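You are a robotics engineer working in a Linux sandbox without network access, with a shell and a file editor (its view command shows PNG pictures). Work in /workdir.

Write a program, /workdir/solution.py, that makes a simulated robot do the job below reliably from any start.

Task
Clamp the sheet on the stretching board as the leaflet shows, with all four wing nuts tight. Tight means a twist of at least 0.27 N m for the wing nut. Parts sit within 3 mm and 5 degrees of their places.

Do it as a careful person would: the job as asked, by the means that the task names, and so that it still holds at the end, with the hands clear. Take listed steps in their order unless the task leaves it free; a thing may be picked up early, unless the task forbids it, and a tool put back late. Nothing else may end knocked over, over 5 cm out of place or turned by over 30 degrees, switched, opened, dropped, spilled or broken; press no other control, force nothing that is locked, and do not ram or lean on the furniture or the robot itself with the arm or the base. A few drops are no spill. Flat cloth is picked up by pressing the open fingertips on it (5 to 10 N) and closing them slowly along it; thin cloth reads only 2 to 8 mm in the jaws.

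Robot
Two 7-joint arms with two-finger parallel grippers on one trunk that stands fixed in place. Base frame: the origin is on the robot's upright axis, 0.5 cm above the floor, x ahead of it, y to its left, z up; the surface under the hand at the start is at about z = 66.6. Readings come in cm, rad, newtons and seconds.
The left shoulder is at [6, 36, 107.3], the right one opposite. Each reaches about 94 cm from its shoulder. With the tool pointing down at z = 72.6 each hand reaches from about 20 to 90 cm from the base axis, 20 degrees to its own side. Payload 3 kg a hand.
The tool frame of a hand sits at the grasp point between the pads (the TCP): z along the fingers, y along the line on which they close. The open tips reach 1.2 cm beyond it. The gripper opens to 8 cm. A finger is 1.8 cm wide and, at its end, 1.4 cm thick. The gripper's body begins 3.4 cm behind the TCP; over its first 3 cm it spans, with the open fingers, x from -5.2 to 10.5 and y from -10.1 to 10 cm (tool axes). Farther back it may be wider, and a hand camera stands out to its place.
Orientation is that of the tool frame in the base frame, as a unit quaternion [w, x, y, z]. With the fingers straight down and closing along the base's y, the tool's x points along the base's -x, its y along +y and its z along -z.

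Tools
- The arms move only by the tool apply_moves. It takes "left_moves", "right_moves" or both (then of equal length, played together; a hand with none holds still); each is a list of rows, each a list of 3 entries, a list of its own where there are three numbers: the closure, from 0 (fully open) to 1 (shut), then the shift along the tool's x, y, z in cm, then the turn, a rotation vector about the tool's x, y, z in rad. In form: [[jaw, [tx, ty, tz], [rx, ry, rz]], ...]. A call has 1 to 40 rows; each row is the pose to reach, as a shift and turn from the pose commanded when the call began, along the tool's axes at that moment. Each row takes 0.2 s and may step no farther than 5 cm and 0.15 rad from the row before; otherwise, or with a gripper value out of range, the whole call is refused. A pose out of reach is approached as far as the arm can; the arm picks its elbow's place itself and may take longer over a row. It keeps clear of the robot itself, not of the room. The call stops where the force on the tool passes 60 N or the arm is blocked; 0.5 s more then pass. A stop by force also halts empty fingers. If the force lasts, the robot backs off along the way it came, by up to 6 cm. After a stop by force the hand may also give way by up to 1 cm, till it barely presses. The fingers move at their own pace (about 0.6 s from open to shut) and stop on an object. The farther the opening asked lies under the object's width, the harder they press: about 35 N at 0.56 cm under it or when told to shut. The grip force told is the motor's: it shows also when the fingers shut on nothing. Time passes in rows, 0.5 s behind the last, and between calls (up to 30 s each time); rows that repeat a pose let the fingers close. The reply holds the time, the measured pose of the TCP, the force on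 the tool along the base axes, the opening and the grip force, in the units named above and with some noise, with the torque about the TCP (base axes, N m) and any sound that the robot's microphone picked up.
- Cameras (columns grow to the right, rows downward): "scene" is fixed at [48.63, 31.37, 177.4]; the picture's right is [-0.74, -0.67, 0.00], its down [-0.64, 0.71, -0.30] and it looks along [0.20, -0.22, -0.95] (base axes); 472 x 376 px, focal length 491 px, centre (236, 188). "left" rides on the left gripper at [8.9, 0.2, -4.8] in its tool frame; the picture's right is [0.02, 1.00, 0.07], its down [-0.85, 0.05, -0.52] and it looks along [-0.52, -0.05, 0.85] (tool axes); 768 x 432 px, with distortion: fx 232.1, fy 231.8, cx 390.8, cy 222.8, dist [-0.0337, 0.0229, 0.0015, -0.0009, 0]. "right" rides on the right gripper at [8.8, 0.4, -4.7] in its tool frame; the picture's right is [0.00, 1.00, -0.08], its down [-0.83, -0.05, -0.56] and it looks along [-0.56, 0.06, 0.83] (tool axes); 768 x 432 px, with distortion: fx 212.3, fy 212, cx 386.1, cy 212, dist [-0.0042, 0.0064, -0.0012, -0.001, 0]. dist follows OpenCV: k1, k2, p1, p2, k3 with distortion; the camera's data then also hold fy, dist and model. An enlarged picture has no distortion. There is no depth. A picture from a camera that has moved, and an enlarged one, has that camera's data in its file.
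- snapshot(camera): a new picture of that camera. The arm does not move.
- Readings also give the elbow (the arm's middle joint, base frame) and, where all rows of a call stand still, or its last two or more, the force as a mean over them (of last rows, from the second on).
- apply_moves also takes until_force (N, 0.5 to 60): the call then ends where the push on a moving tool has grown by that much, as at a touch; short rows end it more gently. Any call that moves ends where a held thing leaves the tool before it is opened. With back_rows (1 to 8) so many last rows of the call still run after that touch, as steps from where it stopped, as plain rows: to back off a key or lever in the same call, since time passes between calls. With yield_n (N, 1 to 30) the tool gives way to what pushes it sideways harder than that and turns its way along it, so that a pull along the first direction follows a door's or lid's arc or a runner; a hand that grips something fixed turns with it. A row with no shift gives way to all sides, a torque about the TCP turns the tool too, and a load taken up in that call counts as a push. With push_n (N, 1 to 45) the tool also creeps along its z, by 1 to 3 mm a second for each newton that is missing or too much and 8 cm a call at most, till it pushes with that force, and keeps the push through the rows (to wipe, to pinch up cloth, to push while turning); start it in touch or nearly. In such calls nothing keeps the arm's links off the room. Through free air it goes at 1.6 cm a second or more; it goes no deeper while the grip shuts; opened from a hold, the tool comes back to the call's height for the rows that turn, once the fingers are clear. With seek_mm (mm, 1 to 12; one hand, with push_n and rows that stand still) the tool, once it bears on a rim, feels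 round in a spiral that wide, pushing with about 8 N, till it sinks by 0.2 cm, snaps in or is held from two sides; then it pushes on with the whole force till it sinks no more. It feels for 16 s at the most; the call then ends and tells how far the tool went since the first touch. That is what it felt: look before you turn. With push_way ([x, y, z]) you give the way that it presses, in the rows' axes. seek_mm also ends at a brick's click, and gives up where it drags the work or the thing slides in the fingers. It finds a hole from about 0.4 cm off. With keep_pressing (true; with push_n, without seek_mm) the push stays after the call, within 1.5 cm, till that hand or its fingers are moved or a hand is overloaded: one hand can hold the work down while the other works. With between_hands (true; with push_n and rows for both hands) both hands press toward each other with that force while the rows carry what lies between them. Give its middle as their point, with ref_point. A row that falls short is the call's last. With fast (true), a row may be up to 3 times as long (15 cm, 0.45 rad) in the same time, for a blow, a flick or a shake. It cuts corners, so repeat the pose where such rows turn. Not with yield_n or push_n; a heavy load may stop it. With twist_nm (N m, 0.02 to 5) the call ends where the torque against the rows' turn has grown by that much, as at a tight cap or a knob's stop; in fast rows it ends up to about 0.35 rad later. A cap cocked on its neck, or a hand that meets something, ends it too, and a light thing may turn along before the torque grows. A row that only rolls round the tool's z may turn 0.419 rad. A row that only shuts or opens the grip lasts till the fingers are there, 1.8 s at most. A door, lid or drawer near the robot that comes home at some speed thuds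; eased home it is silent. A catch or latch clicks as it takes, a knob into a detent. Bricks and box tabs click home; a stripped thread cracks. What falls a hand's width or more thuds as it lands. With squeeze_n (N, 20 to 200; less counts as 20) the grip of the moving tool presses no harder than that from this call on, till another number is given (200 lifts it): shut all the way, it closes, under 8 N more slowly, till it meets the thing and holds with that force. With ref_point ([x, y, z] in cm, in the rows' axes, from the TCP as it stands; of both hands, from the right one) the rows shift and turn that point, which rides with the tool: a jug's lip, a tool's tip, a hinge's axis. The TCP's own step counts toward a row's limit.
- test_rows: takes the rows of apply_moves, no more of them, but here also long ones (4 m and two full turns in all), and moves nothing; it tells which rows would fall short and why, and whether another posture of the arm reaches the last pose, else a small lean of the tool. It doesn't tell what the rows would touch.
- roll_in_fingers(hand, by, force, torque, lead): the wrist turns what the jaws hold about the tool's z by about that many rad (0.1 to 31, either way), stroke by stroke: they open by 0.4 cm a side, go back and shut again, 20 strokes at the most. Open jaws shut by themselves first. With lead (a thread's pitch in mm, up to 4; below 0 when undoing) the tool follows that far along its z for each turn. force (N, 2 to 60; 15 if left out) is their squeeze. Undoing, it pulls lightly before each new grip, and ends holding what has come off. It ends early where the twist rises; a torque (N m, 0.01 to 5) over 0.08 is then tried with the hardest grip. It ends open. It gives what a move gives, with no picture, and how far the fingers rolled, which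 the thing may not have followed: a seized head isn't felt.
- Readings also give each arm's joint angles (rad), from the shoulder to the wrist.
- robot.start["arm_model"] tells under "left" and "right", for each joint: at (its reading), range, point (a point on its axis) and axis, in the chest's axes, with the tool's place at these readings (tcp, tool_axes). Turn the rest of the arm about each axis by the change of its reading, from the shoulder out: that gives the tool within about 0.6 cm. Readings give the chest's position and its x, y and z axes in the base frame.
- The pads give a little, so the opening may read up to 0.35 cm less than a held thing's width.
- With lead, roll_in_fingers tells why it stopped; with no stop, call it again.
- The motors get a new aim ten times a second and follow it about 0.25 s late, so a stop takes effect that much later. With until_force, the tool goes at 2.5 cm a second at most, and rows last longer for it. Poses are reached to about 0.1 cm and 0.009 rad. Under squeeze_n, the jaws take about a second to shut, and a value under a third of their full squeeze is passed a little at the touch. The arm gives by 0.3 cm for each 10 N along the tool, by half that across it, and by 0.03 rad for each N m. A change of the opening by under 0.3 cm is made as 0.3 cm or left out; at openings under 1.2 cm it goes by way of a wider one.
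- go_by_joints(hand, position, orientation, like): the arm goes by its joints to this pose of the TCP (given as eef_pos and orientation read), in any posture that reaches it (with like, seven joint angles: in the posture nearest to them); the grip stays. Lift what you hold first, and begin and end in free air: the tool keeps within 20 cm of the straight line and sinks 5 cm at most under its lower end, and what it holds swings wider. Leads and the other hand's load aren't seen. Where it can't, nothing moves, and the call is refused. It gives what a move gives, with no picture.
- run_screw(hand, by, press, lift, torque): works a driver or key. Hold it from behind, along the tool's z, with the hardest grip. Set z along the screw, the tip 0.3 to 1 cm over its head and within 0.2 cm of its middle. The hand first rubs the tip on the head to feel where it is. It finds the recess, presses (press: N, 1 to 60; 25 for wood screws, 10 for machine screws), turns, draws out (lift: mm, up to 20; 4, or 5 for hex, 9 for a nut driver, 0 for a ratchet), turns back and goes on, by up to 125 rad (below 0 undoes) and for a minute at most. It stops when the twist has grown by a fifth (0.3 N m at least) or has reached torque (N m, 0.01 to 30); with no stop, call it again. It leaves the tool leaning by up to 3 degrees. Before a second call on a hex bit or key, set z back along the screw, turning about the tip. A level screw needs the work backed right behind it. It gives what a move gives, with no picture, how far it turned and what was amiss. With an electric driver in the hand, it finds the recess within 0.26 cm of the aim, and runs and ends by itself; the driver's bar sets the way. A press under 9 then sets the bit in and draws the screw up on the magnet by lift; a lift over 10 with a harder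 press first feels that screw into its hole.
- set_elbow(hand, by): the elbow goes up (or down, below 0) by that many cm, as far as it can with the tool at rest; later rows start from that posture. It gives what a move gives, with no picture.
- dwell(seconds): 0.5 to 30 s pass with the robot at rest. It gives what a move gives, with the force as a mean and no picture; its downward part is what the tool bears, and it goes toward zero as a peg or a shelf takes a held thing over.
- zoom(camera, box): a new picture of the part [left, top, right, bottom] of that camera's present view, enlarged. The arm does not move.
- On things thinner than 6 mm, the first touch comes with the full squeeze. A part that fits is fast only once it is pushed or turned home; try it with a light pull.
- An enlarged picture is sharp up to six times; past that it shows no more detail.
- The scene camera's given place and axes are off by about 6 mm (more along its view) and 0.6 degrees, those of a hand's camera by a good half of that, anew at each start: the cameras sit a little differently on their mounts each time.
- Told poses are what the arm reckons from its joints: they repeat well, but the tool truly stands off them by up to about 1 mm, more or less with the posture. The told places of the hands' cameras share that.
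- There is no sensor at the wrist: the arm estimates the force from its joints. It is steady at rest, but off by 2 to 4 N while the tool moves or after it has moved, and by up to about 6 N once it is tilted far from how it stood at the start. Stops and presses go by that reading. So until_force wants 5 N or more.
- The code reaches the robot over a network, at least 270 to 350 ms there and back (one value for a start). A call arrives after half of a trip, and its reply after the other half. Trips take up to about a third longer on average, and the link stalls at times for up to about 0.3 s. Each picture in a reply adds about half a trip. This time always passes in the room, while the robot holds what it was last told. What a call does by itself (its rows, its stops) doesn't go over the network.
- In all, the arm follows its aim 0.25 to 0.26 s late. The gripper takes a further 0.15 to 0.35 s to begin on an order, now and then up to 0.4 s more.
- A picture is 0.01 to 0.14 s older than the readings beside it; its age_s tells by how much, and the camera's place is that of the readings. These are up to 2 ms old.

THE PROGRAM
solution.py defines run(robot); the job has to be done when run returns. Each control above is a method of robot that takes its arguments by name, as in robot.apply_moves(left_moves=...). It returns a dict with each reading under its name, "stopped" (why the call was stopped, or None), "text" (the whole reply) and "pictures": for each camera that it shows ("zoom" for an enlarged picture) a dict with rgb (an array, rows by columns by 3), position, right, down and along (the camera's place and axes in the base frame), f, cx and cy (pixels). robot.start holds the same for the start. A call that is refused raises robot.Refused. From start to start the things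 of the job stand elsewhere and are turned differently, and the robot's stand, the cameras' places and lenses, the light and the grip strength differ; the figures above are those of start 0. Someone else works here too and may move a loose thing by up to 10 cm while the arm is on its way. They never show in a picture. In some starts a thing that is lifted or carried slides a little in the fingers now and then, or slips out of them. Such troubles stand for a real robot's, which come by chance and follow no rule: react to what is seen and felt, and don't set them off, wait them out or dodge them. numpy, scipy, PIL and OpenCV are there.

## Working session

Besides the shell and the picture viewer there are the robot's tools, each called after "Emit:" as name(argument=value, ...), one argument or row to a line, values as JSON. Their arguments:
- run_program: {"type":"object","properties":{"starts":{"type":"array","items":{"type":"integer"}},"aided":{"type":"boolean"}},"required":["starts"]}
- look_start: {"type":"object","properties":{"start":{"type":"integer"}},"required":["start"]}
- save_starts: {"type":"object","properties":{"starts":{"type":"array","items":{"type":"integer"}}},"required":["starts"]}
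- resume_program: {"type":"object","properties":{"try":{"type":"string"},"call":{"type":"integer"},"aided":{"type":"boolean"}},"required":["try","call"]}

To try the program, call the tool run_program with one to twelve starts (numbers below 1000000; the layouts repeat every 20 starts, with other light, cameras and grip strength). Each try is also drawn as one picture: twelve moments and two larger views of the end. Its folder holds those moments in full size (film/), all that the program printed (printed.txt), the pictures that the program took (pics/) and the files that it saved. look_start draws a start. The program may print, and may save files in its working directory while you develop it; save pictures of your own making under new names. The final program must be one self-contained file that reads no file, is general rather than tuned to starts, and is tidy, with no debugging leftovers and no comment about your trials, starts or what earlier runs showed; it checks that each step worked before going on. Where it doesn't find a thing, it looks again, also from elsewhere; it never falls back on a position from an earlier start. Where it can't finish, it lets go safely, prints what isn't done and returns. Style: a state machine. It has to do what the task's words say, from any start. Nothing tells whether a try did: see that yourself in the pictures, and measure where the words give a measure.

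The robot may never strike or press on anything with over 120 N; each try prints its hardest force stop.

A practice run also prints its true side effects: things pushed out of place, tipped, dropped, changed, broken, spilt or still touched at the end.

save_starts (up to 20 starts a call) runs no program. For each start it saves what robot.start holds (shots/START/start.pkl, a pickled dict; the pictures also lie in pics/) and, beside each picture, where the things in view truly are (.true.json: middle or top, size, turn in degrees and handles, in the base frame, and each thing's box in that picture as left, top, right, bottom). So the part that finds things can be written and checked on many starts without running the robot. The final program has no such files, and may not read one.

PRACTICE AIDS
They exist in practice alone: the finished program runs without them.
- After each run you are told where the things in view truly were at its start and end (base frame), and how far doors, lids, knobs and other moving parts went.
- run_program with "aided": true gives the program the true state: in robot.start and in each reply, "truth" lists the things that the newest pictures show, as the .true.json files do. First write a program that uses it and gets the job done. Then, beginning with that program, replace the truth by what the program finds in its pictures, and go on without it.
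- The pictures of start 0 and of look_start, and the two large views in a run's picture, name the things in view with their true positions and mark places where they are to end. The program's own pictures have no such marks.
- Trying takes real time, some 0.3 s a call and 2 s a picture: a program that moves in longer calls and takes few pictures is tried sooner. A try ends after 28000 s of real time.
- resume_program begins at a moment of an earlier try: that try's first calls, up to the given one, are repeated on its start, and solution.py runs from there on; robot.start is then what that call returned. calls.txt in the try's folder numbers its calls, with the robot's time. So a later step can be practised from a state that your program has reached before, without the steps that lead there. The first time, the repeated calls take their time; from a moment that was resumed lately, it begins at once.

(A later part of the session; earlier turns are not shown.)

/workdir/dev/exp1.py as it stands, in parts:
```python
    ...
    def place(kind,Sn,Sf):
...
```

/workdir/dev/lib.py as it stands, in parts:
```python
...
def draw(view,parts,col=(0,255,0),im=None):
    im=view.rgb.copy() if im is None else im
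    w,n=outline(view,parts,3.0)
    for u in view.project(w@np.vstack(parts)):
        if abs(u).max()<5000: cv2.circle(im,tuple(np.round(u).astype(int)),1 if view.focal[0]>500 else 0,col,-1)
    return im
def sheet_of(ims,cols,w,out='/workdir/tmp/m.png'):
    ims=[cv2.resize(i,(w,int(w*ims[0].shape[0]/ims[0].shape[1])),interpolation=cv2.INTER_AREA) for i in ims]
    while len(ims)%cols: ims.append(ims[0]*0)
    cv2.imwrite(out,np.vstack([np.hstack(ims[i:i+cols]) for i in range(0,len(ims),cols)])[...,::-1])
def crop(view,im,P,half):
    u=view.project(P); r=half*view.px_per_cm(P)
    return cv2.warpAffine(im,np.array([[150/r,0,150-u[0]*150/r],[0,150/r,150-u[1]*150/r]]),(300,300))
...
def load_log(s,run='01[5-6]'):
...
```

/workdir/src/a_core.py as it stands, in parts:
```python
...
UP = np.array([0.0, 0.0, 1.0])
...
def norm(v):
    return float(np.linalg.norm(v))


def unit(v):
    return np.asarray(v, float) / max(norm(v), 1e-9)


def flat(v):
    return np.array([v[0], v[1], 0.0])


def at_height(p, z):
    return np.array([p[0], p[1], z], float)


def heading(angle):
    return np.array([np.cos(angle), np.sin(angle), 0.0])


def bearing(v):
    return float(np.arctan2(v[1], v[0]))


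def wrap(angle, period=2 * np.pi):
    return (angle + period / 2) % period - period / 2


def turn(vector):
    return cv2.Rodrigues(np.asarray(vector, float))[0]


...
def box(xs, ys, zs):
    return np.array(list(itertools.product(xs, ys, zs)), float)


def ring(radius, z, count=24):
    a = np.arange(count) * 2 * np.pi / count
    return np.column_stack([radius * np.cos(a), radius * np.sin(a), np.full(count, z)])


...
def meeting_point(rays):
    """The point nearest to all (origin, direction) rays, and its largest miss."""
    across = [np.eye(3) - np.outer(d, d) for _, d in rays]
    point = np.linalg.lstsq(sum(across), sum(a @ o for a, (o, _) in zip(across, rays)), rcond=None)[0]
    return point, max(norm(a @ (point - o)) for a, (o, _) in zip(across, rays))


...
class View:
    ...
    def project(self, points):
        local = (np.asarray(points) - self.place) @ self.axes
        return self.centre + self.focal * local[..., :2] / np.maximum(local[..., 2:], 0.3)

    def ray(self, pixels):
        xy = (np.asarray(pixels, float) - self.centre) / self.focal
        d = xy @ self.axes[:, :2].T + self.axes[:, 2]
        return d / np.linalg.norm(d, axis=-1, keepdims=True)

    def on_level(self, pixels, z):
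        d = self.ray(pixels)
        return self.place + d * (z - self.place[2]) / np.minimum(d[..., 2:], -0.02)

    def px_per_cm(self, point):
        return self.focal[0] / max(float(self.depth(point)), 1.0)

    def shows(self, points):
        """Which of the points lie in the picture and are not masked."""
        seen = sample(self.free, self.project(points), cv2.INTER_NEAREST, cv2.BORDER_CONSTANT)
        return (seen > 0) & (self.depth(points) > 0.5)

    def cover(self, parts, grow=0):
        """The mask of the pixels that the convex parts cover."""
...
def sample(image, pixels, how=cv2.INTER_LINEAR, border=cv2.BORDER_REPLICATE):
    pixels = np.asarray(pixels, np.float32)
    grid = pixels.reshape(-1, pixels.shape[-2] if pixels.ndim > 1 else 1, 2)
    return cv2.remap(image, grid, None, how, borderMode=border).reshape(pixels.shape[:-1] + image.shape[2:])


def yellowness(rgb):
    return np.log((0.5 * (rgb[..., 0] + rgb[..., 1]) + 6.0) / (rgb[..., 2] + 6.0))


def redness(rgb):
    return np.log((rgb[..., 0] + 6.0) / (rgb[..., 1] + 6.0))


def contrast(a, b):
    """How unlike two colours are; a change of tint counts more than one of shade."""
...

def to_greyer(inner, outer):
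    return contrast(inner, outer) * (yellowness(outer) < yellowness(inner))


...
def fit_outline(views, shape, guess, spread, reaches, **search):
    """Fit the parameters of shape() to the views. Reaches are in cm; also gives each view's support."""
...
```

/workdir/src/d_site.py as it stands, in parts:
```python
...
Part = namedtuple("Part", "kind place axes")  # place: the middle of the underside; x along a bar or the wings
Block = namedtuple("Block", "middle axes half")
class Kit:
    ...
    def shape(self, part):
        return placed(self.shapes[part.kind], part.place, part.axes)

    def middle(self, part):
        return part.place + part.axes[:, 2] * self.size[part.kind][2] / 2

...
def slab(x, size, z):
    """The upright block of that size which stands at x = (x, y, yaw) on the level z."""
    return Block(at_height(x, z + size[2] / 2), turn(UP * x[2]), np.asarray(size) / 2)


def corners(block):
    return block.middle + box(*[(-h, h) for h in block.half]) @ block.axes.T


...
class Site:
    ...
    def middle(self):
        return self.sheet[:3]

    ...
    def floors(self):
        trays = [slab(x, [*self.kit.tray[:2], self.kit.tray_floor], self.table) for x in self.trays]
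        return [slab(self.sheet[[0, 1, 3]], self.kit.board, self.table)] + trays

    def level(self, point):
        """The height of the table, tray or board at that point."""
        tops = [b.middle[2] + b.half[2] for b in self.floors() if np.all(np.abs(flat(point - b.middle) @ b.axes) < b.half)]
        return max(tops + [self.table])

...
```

```bash
cd /workdir && cat > src/e_find.py <<'EOF'


# ------------------------------------------------------------------ finding things


class Plan:
    """A square grid on a level, on which views are laid out as if seen from straight above."""

    def __init__(self, middle, half, per_cm):
        self.per_cm = per_cm
        self.points = middle + self.offsets(half)

    def offsets(self, half):
        steps = np.arange(-int(half * self.per_cm), int(half * self.per_cm) + 1) / self.per_cm
        return np.stack(np.meshgrid(steps, steps, [0.0], indexing="ij"), axis=-1)[:, :, 0]

    def lay_out(self, view):
        return sample(view.smooth, view.project(self.points)), view.shows(self.points)

    def search(self, image, pattern, half, yaws, allowed=1.0):
        """The (x, y, yaw) at which the image is highest on the pattern's first area against its second."""
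        best, best_score = None, -np.inf
        for yaw in yaws:
            local = self.offsets(half) @ turn(UP * yaw)
            high, low = pattern(local[..., 0], local[..., 1])
            score = cv2.filter2D(image.astype(np.float32), -1, high / high.sum() - low / low.sum()) * allowed
            if score.max() > best_score:
                best, best_score = at_height(self.points.reshape(-1, 3)[score.argmax()], yaw), float(score.max())
        return best, best_score


def rectangle(length, width, border=1.5):
    def pattern(u, v):
        outside = np.maximum(np.abs(u) - length / 2, np.abs(v) - width / 2)
        return outside < 0, (outside > 0.3) & (outside < border)
    return pattern


def foot_line(length, depth):
    def pattern(u, v):
        inside = (u > 0) & (u < depth) & (np.abs(v) < length / 2)
        return inside, (u > -2) & (u < 1) & (np.abs(v) < length / 2 + 3) & ~inside
    return pattern


def brassiness(rgb):
    return np.log((rgb[..., 1] + 15.0) / (rgb[..., 2] + 15.0))


def table_colour(view, site):
    points = Plan(at_height(site.middle, site.table), 55, 0.7).points
    seen = view.shows(points) & (np.abs((points - site.middle) @ heading(site.ahead)) < 16)
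    colours = sample(view.smooth, view.project(points))[seen] if seen.sum() > 50 else view.smooth.reshape(-1, 3)[::97]
    order = np.argsort(yellowness(colours))
    return np.median(colours[order[int(0.55 * len(order)):int(0.85 * len(order))]], axis=0)


def find_surroundings(views, site):
    """The trays, and the leaflet and walls that the hands have to keep clear of."""
    kit, plan = site.kit, Plan(at_height(site.middle, site.table), 85, 2)
    board = site.floors()[0]
    sums = np.zeros((3,) + plan.points.shape[:2])
    for view in views:
        (colours, seen), table = plan.lay_out(view), table_colour(view, site)
        grey = yellowness(colours) < yellowness(table) - 0.25
        dark = colours[..., 0] < 0.7 * table[0]
        sums += np.array([np.ones_like(grey), grey & dark, grey]) * seen * np.linalg.norm(plan.points - view.place, axis=2) ** -3.0
    local = (plan.points - site.middle) @ turn(UP * site.ahead)
    off_board = np.any(np.abs((plan.points - board.middle) @ board.axes) > board.half + 0.5, axis=2)
    tray_like, grey = (sums[1:] + 0.4e-12) / (sums[0] + 1e-12) * off_board
    trays, screens = [], {}
    for side in (1, -1):
        x, score = plan.search(tray_like, rectangle(*kit.tray[:2]), 23, site.ahead + np.arange(-0.8, 0.81, 0.04),
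                               (np.abs(side * local[..., 1] - 30) < 16) & (np.abs(local[..., 0]) < 25))
        if score > 0.3:
            x, _ = fit_outline(views, lambda y: [corners(slab(y, kit.tray, site.table))], x, [1, 1, 0.05],
                               (1.0, 0.5, 0.25), strength=to_yellower)
            trays.append(x)
            grey *= np.any(np.abs((plan.points - at_height(x, site.table)) @ turn(UP * x[2])) > kit.tray / 2 + 1, axis=2)
    x, score = plan.search(grey, foot_line(38 * kit.wide, 3), 28, site.ahead + np.arange(-0.9, 0.91, 0.04),
                           (np.abs(local[..., 0] - 23) < 14) & (np.abs(local[..., 1]) < 25))
    if score > 0.45:
        axes, half = turn(UP * x[2]) @ turn([0, 0.58, 0]), np.array([1.5, 20.5, 14.5]) * kit.wide
        screens["leaflet"] = Block(at_height(x, site.table) + axes @ (half * [1, 0, 1]), axes, half)
    for side in (1, -1):
        x, score = plan.search(grey, foot_line(50, 8), 30, site.ahead + side * np.pi / 2 + np.arange(-0.6, 0.61, 0.04),
                               (np.abs(side * local[..., 1] - 62) < 14) & (np.abs(local[..., 0]) < 25))
        if score > 0.7:
            screens[f"wall {side}"] = slab(x + 5 * heading(x[2]), [10, 200, 100], site.table)
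    return trays, screens


def find_holes(view, site):
    """The small dark spots on wood that one view shows, on the level of a bar's top in its tray."""
    kit = site.kit
    plan = Plan(view.on_level(view.size / 2, site.table + kit.tray_floor + kit.bar_height), 36, 7)
    colours, seen = plan.lay_out(view)
    shade = np.log(colours[..., 0] + 10)
    around = (np.abs(np.linalg.norm(plan.offsets(1.0), axis=2) - 0.68 * kit.wide) < 0.08).astype(np.uint8)
    wood = seen & (yellowness(colours) > yellowness(table_colour(view, site)) - 0.35)
    depth = (cv2.erode(shade, around) - shade) * cv2.erode(wood.astype(np.uint8), around)
    peaks = (depth > 0.08) & (depth == cv2.dilate(depth, np.ones((7, 7))))
    return plan.points[peaks][np.argsort(-depth[peaks])[:24]]


def guess_bars(view, site):
    """Bars that could lie between two holes: an even strip with an edge along each side."""
    kit, guesses = site.kit, []
    for (a, b), (kind, spacing, hole_level) in itertools.product(
            itertools.combinations(find_holes(view, site), 2),
            (("long", 2 * kit.studs[0], kit.bar_height), ("short", 2 * kit.studs[1], kit.bar_height / 2))):
        shrink = spacing / norm(b - a)
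        if not 0.88 < shrink < 1.07:
            continue
        bar = Part(kind, view.place + shrink * ((a + b) / 2 - view.place) - UP * hole_level, turn(UP * bearing(b - a)))
        spots = box(np.linspace(-0.38, 0.38, 16) * spacing, np.array([-0.7, -0.25, 0.25, 0.7]) * kit.bar_width, [kit.bar_height])
        colours = sample(view.smooth, view.project(bar.place + spots @ bar.axes.T)).reshape(16, 4, 3)
        even = np.mean(contrast(colours[:, 1:3], np.median(colours[:, 1], axis=0)) < 0.25)
        edged = np.mean(contrast(colours[:, [1, 2]], colours[:, [0, 3]]) > 0.1)
        if even > 0.6 and edged > 0.55:
            guesses.append((even + edged, bar))
    return guesses


def fit_part(views, kit, part, spread, reaches, **search):
    """Refine a part's pose; spread and reaches say how far. Also gives each view's support."""
    pivot = kit.middle(part)

    def moved(x):
        change = turn(part.axes @ x[3:])
        return Part(part.kind, pivot + part.axes @ x[:3] + change @ (part.place - pivot), change @ part.axes)
    x, support = fit_outline(views, lambda y: kit.shape(moved(y)), np.zeros(6), spread, reaches, **search)
    return moved(x), support


def find_bars(views, site):
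    bars = []
    for _, guess in sorted((g for view in views for g in guess_bars(view, site)), key=lambda g: -g[0])[:24]:
        if all(norm(flat(guess.place - bar.place)) > 2.0 for bar in bars):
            near = sorted((v for v in views if v.shows(guess.place)), key=lambda v: norm(v.place - guess.place))[:3]
            if len(near) > 1:
                bar, support = fit_part(near, site.kit, guess, [1, 1, 1, 0.03, 0.05, 0.05], (0.6, 0.4, 0.25, 0.15))
                if sorted(support)[-2] > 0.6 and site.table - 0.6 < bar.place[2] < site.table + 6:
                    bars.append(bar)
    return bars


def brass_spots(view, site):
    """Rays to the nut-sized brass patches of one view."""
    table = table_colour(view, site)
    brass = (brassiness(view.smooth) - brassiness(table) - np.abs(redness(view.smooth) - redness(table) - 0.1)) * view.free
    mask = cv2.morphologyEx((brass > 0.25).astype(np.uint8), cv2.MORPH_CLOSE, np.ones((7, 7)))
    count, labels, stats, centres = cv2.connectedComponentsWithStats(mask)
    spots = []
    for i in range(1, count):
        area = stats[i, cv2.CC_STAT_AREA] / (view.px_per_cm(view.on_level(centres[i], site.table + 1)) * site.kit.wide) ** 2
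        if 0.4 < area < 9 and stats[i, cv2.CC_STAT_AREA] > 15 and brass[labels == i].max() > 0.4:
            spots.append((view.place, view.ray(centres[i])))
    return spots


def find_nuts(views, site):
    """Roughly where nuts are: brass patches on which two views agree."""
    rays = [ray for view in views for ray in brass_spots(view, site) if ray[1][2] < -0.5]
    meetings = sorted(((*meeting_point([rays[i], rays[j]]), i, j) for i, j in itertools.combinations(range(len(rays)), 2)
                       if norm(rays[i][0] - rays[j][0]) > 5), key=lambda m: m[1] + 0.3 * abs(m[0][2] - site.level(m[0]) - 0.7))
    nuts, used = [], set()
    for point, miss, i, j in meetings:
        local = (point - site.middle) @ turn(UP * site.ahead)
        if miss < 0.7 and -1.5 < point[2] - site.table < 6.5 and abs(local[0]) < 45 and abs(local[1]) < 66 and not used & {i, j}:
            used |= {n for n, (origin, way) in enumerate(rays) if norm(np.cross(point - origin, way)) < 1.7}
            nuts.append(Part("nut", at_height(point, site.level(point)), np.eye(3)))
    return nuts
EOF
cat > dev/t3.py <<'EOF'
import sys,json; sys.path.insert(0,'/workdir/dev')
from lib import *
ims=[]
for s in map(int,sys.argv[1:]):
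    L,site,T=load_log(s); vs=[v for tag,h,v,p in L if tag=='survey']; kit=site.kit
    t0=time.time(); trays,scr=find_surroundings(vs,site); site.trays=trays; t1=time.time(); bars=find_bars(vs,site); t2=time.time(); nuts=find_nuts(vs,site); t3=time.time()
    def err(name,P):
        t=min([t for t in T if t['name'].endswith(name)],key=lambda t:norm(flat(np.array(t['centre'])-P))); return t,np.array(t['centre'])-P
    o=f'{s} t %.1f %.1f %.1f trays'%(t1-t0,t2-t1,t3-t2)
    for x in trays: t,e=err('tray',x); o+=' %.2f/%.0f'%(norm(e[:2]),np.degrees(wrap(x[2]-np.radians(t['yaw']+90),np.pi)))
    o+=' bars'
    for b in bars: t,e=err(b.kind+' clamp bar',kit.middle(b)); o+=' %s%.2f/%.2f'%(b.kind[0],norm(e[:2]),e[2])
    o+=' nuts '+' '.join('%.1f'%norm(err('wing nut',n.place)[1][:2]) for n in nuts)
    if 'leaflet' in scr:
        b=scr['leaflet']; foot=b.middle-b.axes@(b.half*[1,0,1]); t,e=err('stretcher leaflet',foot); n=unit(flat(b.axes[:,0])); o+=' leaf %.1f %.1f %.0f'%(e@n-t['size'][1]/2,e@b.axes[:,1],np.degrees(wrap(bearing(n)-np.radians(t['yaw']+90))))
    print(o,[(n,round(norm(flat(b.middle-site.middle))-5)) for n,b in scr.items() if n!='leaflet'])
    plan=Plan(at_height(site.middle,site.table+.6),70,5); im=np.zeros(plan.points.shape,'f4'); best=np.zeros(im.shape[:2])
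    for v in vs:
        c,seen=plan.lay_out(v); w=seen/np.linalg.norm(plan.points-v.place,axis=2); im[w>best]=c[w>best]; best=np.maximum(w,best)
    im=im.astype('u1'); px=lambda P:np.round((np.array(P)-plan.points[0,0])[...,1::-1]*5).astype('i4')
    for b in scr.values(): cv2.polylines(im,[cv2.convexHull(px(corners(b)))],True,(255,0,0))
    for n in nuts: cv2.circle(im,tuple(px(n.place)),14,(0,0,255))
    ims.append(im[::-1,::-1][170:-190])
sheet_of(ims,3,600)
EOF
python3 dev/t3.py 100 101 102 103 104 105 106 108 109 116
```

```text
100 t 0.9 0.3 0.0 trays 0.21/1 0.34/-0 bars s0.06/0.00 l0.07/-0.08 s0.02/-0.02 s29.88/-1.21 nuts 0.2 0.1 0.1 leaf -0.7 0.6 -1 []
101 t 0.9 0.4 0.0 trays 0.41/-1 0.14/-1 bars l0.14/-0.06 s0.07/0.03 s0.10/-0.02 l0.03/-0.04 nuts 0.1 0.1 leaf -0.4 0.2 -1 [('wall 1', 58)]
102 t 0.9 0.3 0.0 trays 0.37/0 0.23/1 bars l0.02/-0.11 s0.02/-0.10 nuts 1.2 0.3 leaf -0.9 -0.4 -2 []
103 t 1.0 0.3 0.0 trays 0.42/-1 0.19/-1 bars s0.10/-0.01 l0.15/-0.14 s0.06/-0.14 nuts 0.2 0.1 0.1 leaf -0.6 -1.0 -0 []
104 t 0.9 0.5 0.0 trays 0.30/1 5.57/1 bars s0.05/0.03 nuts 0.0 0.1 leaf -0.7 -0.4 0 []
105 t 1.0 0.5 0.0 trays 0.61/-0 4.84/-5 bars s0.03/0.13 l0.04/0.15 l0.14/0.11 s0.14/0.11 nuts 0.2 0.1 0.3 0.2 leaf -0.6 -0.5 0 []
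106 t 1.0 0.4 0.0 trays 0.30/-1 0.36/-1 bars s0.06/-0.08 s0.08/0.01 l15.11/-1.27 nuts 0.1 0.1 0.0 []
108 t 0.9 0.7 0.0 trays 1.83/-1 0.60/-0 bars s0.06/0.07 l0.12/0.07 l2.59/-0.74 s0.74/-0.47 nuts 0.2 0.4 []
109 t 0.9 0.4 0.0 trays 2.81/13 0.39/-0 bars s0.02/-0.02 l0.11/-0.05 nuts 0.1 0.0 0.1 0.1 leaf -0.6 0.1 0 []
116 t 0.9 0.5 0.0 trays 0.23/0 0.18/-0 bars s0.06/0.02 l0.07/-0.18 l0.03/-0.11 s0.05/-0.04 nuts 0.1 0.1 0.1 0.2 leaf -0.6 -0.4 -2 []
```

View /workdir/tmp/m.png

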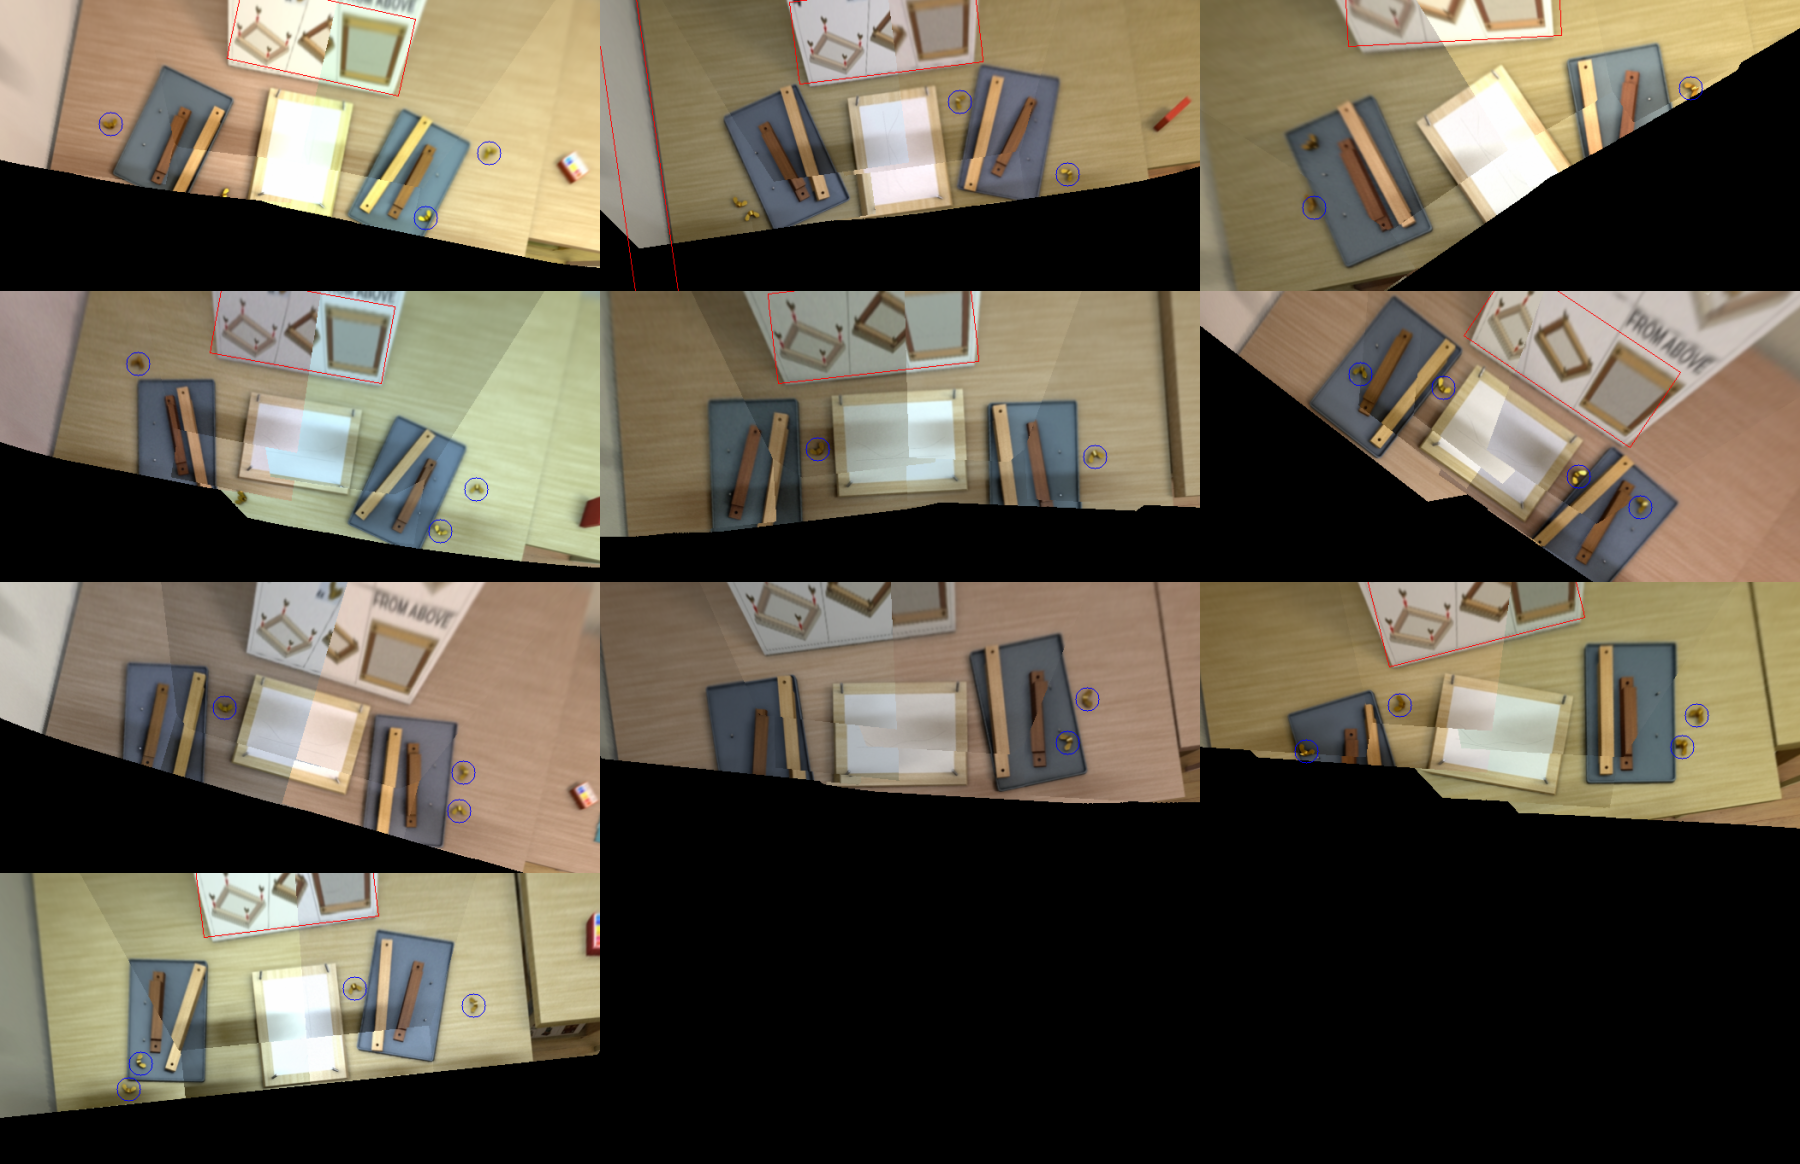

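```bash
cd /workdir && cat > tmp/a.py <<'EOF'
import sys,json; sys.path.insert(0,'dev')
from lib import *
np.set_printoptions(precision=2)
for s in (100,101,102,103,104,105,106,108,109,116):
    L,site,T=load_log(s); k=site.kit.wide
    vs=[v for tag,h,v,p in L if tag=='survey']; v=vs[3]; tb=table_colour(v,site)
    f=lambda c:np.array([np.log((c[0]+6)/(c[2]+6)),np.log((c[1]+6)/(c[2]+6))])
    def at(P,r): return f(np.median(sample(v.smooth,v.project(P+ring(r,0))),axis=0))-f(tb)
    g=lambda n:np.array(max([t for t in T if t['name'].endswith(n)],key=lambda t:t['centre'][1])['centre'])
    print(s,tb.round(),'paper',at(site.middle+[0,5,0],1),'wall',at(site.middle+heading(site.ahead+1.4)*75-[0,0,2],1),'tray',at(g('tray')+[5,5,0],2),'long',at(g('long clamp bar')+[0,0,.7],.5),'short',at(g('short clamp bar')+[0,0,.7],.5),'nut',at(g('wing nut'),.4))
EOF
python3 tmp/a.py
```

```text
100 [181. 144. 113.] paper [-0.44 -0.22] wall [-0.27 -0.14] tray [-0.57 -0.27] long [0.18 0.18] short [0.36 0.2 ] nut [1.45 1.35]
101 [136. 123.  91.] paper [-0.44 -0.33] wall [-0.29 -0.22] tray [-0.05 -0.06] long [ 0.09 -0.01] short [0.34 0.07] nut [0.65 0.55]
102 [132. 120.  87.] paper [-0.37 -0.3 ] wall [-0.17 -0.13] tray [-0.54 -0.36] long [ 0.12 -0.01] short [0.37 0.05] nut [0.78 0.59]
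103 [144. 128. 100.] paper [-0.38 -0.28] wall [-0.2 -0.2] tray [-0.6  -0.37] long [0.13 0.02] short [0.28 0.01] nut [1.04 0.83]
104 [135. 120.  91.] paper [-0.4  -0.23] wall [-0.24 -0.12] tray [-0.58 -0.31] long [0.11 0.05] short [0.3  0.05] nut [0.74 0.6 ]
105 [154. 124.  97.] paper [-0.42 -0.23] wall [-0.24 -0.15] tray [-0.57 -0.32] long [0.18 0.19] short [0.51 0.36] nut [1.25 1.19]
106 [141. 126. 111.] paper [-0.3  -0.15] wall [-0.16 -0.07] tray [-0.47 -0.28] long [0.24 0.22] short [0.48 0.31] nut [-0.46 -0.27]
108 [126. 109.  91.] paper [-0.36 -0.19] wall [-0.18 -0.06] tray [-0.53 -0.29] long [0.16 0.14] short [0.36 0.19] nut [0.05 0.03]
109 [146. 127.  85.] paper [-0.46 -0.35] wall [0.14 0.1 ] tray [-0.6  -0.42] long [-0.19 -0.22] short [-0.2  -0.25] nut [0.81 0.6 ]
116 [186. 185. 139.] paper [-0.28 -0.28] wall [-0.19 -0.16] tray [-0.51 -0.37] long [ 0.07 -0.01] short [0.3  0.06] nut [0.49 0.39]
```

```bash
cd /workdir && sed -i 's/yellowness/warmth/g; s/to_yellower/to_warmer/g; s/to_greyer/to_cooler/g' src/*.py && python3 - <<'EOF'
s=open('src/a_core.py').read()
s=s.replace("return np.log((0.5 * (rgb[..., 0] + rgb[..., 1]) + 6.0) / (rgb[..., 2] + 6.0))","return np.log((rgb[..., 0] + 6.0) / (rgb[..., 2] + 6.0))")
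open('src/a_core.py','w').write(s)
s=open('src/b_sheet.py').read()
s=s.replace("(paper + 0.2 - warmth(inner))","(paper + 0.23 - warmth(inner))")
open('src/b_sheet.py','w').write(s)
s=open('src/e_find.py').read()
s=s.replace("sums = np.zeros((3,)","sums = np.zeros((4,)")
a=s.index("        grey = warmth(colours)"); b=s.index("    local = (plan.points - site.middle)")
s=s[:a]+'''        cooler = warmth(table) - warmth(colours)
        votes = [seen, (cooler > 0.28) & (colours[..., 0] < 0.8 * table[0]), cooler > 0.18, cooler > 0.11]
        sums += np.array(votes) * seen * np.linalg.norm(plan.points - view.place, axis=2) ** -3.0
'''+s[b:]
s=s.replace("tray_like, grey = (sums","tray_like, paper_like, wall_like = (sums").replace("            grey *= np.any","            paper_like *= np.any").replace("plan.search(grey, foot_line(38","plan.search(paper_like, foot_line(38").replace("plan.search(grey, foot_line(50, 8)","plan.search(wall_like, foot_line(50, 8)").replace("if score > 0.7:","if score > 0.55:")
s=s.replace("""        if even > 0.6 and edged > 0.55:""","""        wooden = np.mean(warmth(colours[:, 1:3]) > warmth(table) - 0.12)
        if min(even, wooden) > 0.7 and edged > 0.55:""").replace("kit, guesses = site.kit, []","kit, table, guesses = site.kit, table_colour(view, site), []")
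s=s.replace("if sorted(support)[-2] > 0.6 and site.table - 0.6 < bar.place[2] < site.table + 6:","if sorted(support)[-2] > 0.6 and -0.5 < bar.place[2] - site.level(bar.place) < 5:")
a=s.index("def brass_spots"); b=s.index("def find_nuts")
s=s[:a]+'''def brass_spots(view, site):
    """Rays to the nut-sized brass patches of one view."""
    plan = Plan(view.on_level(view.size / 2, site.table + 1), 40, 5)
    (colours, seen), table = plan.lay_out(view), table_colour(view, site)
    brass = brassiness(colours) - brassiness(table) - np.abs(redness(colours) - redness(table) - 0.1)
    brass = np.clip((brass - 0.15) / 0.3, 0, 1).astype(np.float32) * seen
    near, wide = (cv2.GaussianBlur(brass, (0, 0), size * site.kit.wide * plan.per_cm) for size in (0.85, 2.5))
    peaks = (near - 1.5 * wide > 0.08) & (near == cv2.dilate(near, np.ones((15, 15))))
    return [(view.place, unit(point - view.place)) for point in plan.points[peaks]]


'''+s[b:]
s+='''

def brass_patch(view, point, span):
    """The mask of the brass patch nearest to the point in a close view; None if there is none."""
    brass = brassiness(view.smooth) - 0.7 * redness(view.smooth)
    rows, columns = np.indices(brass.shape)
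    middle, scale = view.project(point), view.px_per_cm(point)
    distance = np.hypot(columns - middle[0], rows - middle[1]) / scale / span
    inner, outer = brass[(distance < 0.6) & (view.free > 0)], brass[(distance > 0.7) & (distance < 1.2) & (view.free > 0)]
    if min(len(inner), len(outer)) < 200:
        return None
    high, low = np.percentile(inner, 93), np.percentile(outer, 80)
    mask = ((brass > low + 0.35 * (high - low)) & (distance < 0.8)).astype(np.uint8) & view.free
    brush = cv2.getStructuringElement(cv2.MORPH_ELLIPSE, (int(0.06 * scale) * 2 + 1,) * 2)
    mask = cv2.morphologyEx(cv2.morphologyEx(mask, cv2.MORPH_CLOSE, brush), cv2.MORPH_OPEN, brush)
    count, labels = cv2.connectedComponents(mask)
    keep = [i for i in range(1, count) if distance[labels == i].mean() < 0.5]
    mask = np.isin(labels, keep).astype(np.uint8)
    return mask if high - low > 0.25 and mask.sum() > 0.06 * (scale * span) ** 2 else None


def leaving_brass(inner, outer):
    return np.maximum(brassiness(inner) - brassiness(outer), 0) * 0.5 + 0.3 * contrast(inner, outer)


def nut_postures():
    """Ways in which a nut may stand, lie or lean, each with how unlikely it is."""
    yaws = np.arange(0, 2 * np.pi, np.pi / 9)
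    postures = [(0.0, turn(UP * yaw)) for yaw in yaws[:9]]
    for yaw, tip, roll in itertools.product(yaws, (0.45, 0.9, 1.4, 1.85, 2.3), (-0.9, -0.45, 0, 0.45, 0.9)):
        postures.append((0.0 if (tip, roll) == (1.85, 0) else 0.04, turn(UP * yaw) @ turn([tip, 0, 0]) @ turn(UP * roll)))
    return postures


def fit_nut(views, kit, point):
    """The pose of the nut near the point, from close views; None if no nut is there."""
    masks = [brass_patch(view, point, kit.span) for view in views]
    if any(mask is None for mask in masks):
        return None
    rays = [(view.place, view.ray(np.argwhere(mask).mean(axis=0)[::-1])) for view, mask in zip(views, masks)]
    middle = meeting_point(rays)[0]

    def overlap(nut):
        covers = [view.cover(kit.shape(nut)) & view.free for view in views]
        return np.mean([np.count_nonzero(c & m) / np.count_nonzero(c | m) for c, m in zip(covers, masks)])
    guesses = [(doubt, Part("nut", middle - axes[:, 2] * 0.75 * kit.high, axes)) for doubt, axes in nut_postures()]
    fits = [fit_part(views, kit, guess, [0.3] * 6, (0.4, 0.3, 0.15, 0.08), strength=leaving_brass)
            for _, guess in sorted(guesses, key=lambda g: g[0] - overlap(g[1]))[:5]]
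    quality, nut = max(((overlap(nut) + np.mean(support), nut) for nut, support in fits), key=lambda f: f[0])
    fit_nut.q=(overlap(nut),quality-overlap(nut))
    return nut if quality > 1.1 else None
'''
open('src/e_find.py','w').write(s)
EOF
python3 dev/t3.py 100 101 102 103 104 105 106 108 109 116 | cut -d' ' -f1,6-
cat > dev/t4.py <<'EOF'
import sys,json; sys.path.insert(0,'/workdir/dev')
from lib import *
ims=[]; rng=np.random.default_rng(0)
for s in map(int,sys.argv[1:]):
    L,site,T=load_log(s); kit=site.kit; o=str(s)
    for t in T:
        vs=[v for tag,h,v,p in L if tag==('nut',tuple(t['centre']))]
        if not vs: continue
        c=np.array(t['centre']); t0=time.time(); n=fit_nut(vs,kit,c+rng.uniform(-.4,.4,3))
        if n is None: o+=' | none'; ims.append(crop(vs[0],vs[0].rgb,c,2.6)); continue
        o+=' | %.2f %.0f tip%.0f roll%.0f q%.2f/%.2f'%(norm(flat(kit.middle(n)-c)),np.degrees(wrap(bearing(n.axes[:,2])-np.radians(t['yaw']-90))),np.degrees(np.arccos(n.axes[2,2])),np.degrees(n.axes[2,0]),*fit_nut.q)
        ims.append(crop(vs[0],draw(vs[0],kit.shape(n)),c,2.6))
    print(o,round(time.time()-t0,1))
sheet_of(ims,10,170)
EOF
python3 dev/t4.py 100 101 102 103 104 105 106 108 109 116
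```

```text
100 trays 3.68/-1 0.33/-0 bars s0.06/0.00 l0.07/-0.08 s0.02/-0.02 nuts 0.1 0.3 0.1 13.8 16.1 17.5 leaf -0.0 -0.2 -1 [('wall 1', 58)]
101 trays 0.41/-1 0.60/-1 bars l0.14/-0.06 s0.07/0.03 s0.10/-0.02 l0.03/-0.04 nuts 0.1 0.2 leaf -0.4 0.7 -1 [('wall 1', 57)]
102 trays 0.36/0 4.91/-1 bars l0.02/-0.11 s0.02/-0.10 nuts 0.9 0.4 leaf -0.4 -0.4 -2 [('wall 1', 68)]
103 trays 0.42/-1 0.19/-1 bars s0.10/-0.01 l0.15/-0.14 s0.06/-0.14 nuts 0.2 0.1 0.5 leaf -0.2 -0.4 -0 [('wall 1', 58)]
104 trays 0.30/1 5.57/1 bars s0.05/0.03 nuts 0.3 0.3 leaf -0.3 -0.9 0 [('wall 1', 68)]
105 trays 4.74/0 4.84/-5 bars s0.03/0.13 l0.04/0.15 l0.14/0.11 s0.14/0.11 nuts 0.2 0.4 0.2 0.4 5.6 8.5 14.7 leaf -0.2 -0.2 0 [('wall 1', 63)]
106 trays 0.30/-1 0.36/-1 bars s0.06/-0.08 s0.08/0.01 nuts 0.1 0.2 0.1 15.3 17.5 11.4 7.3 leaf -0.4 -0.2 -0 [('wall 1', 60)]
108 trays 1.83/-1 0.60/-0 bars s0.06/0.07 l0.12/0.07 nuts 0.6 0.2 leaf -0.5 0.5 -0 [('wall 1', 74)]
109 trays 2.97/13 5.81/-0 bars s0.02/-0.02 l0.11/-0.05 nuts 0.2 0.2 0.3 1.0 leaf -0.4 1.1 0 [('wall 1', 75)]
116 trays 0.23/0 0.18/-0 bars s0.06/0.02 l0.07/-0.18 l0.03/-0.11 s0.05/-0.04 nuts 0.2 0.2 0.2 0.3 leaf -0.5 0.2 0 [('wall 1', 63)]
100 | 0.01 0 tip91 roll-0 q0.93/0.99 | 0.08 -0 tip91 roll-1 q0.95/0.96 | 0.03 0 tip91 roll-1 q0.95/0.97 | 0.01 0 tip91 roll0 q0.92/0.97 0.4
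101 | 0.04 -0 tip89 roll-1 q0.94/1.00 | 0.05 1 tip91 roll1 q0.91/0.91 | 0.10 0 tip90 roll1 q0.94/0.98 | 0.12 -0 tip91 roll-1 q0.95/0.99 0.4
102 | 0.05 -0 tip92 roll-0 q0.88/0.90 | 0.12 -0 tip91 roll-0 q0.95/0.87 | 0.05 1 tip90 roll0 q0.91/0.85 | 0.05 -0 tip92 roll1 q0.91/0.92 0.4
103 | 0.05 -0 tip89 roll1 q0.93/0.97 | 0.04 0 tip89 roll0 q0.94/0.99 | 0.08 -0 tip91 roll-1 q0.93/0.97 | 0.09 -0 tip90 roll-1 q0.93/0.94 0.3
104 | 0.09 -0 tip90 roll-1 q0.94/0.93 | 0.06 1 tip90 roll-1 q0.93/0.98 | 0.04 0 tip90 roll-0 q0.94/0.93 | 0.03 1 tip90 roll-1 q0.95/0.98 0.4
105 | 0.18 -5 tip81 roll21 q0.94/0.94 | 0.14 -0 tip92 roll0 q0.95/0.88 | 0.12 1 tip90 roll16 q0.93/0.93 | 0.14 0 tip89 roll0 q0.93/0.93 0.4
106 | 0.12 0 tip91 roll-0 q0.96/0.96 | 0.09 -0 tip91 roll-0 q0.94/0.97 | 0.07 -0 tip89 roll1 q0.97/0.99 | 0.10 0 tip89 roll1 q0.96/0.99 0.4
108 | 0.11 1 tip89 roll-1 q0.95/0.95 | 0.06 -0 tip90 roll0 q0.93/0.90 | 0.05 -0 tip90 roll-0 q0.94/0.98 | 0.13 0 tip92 roll1 q0.93/0.92 0.4
109 | 0.13 1 tip90 roll-0 q0.88/0.93 | 0.05 -0 tip89 roll0 q0.89/0.97 | 0.03 -0 tip90 roll0 q0.92/0.94 | 0.03 3 tip84 roll-22 q0.92/0.89 0.4
116 | 0.04 -0 tip91 roll-0 q0.94/0.99 | 0.06 -1 tip90 roll-0 q0.94/0.96 | 0.02 1 tip90 roll-2 q0.92/0.97 | 0.06 -0 tip90 roll1 q0.94/0.96 0.3
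```

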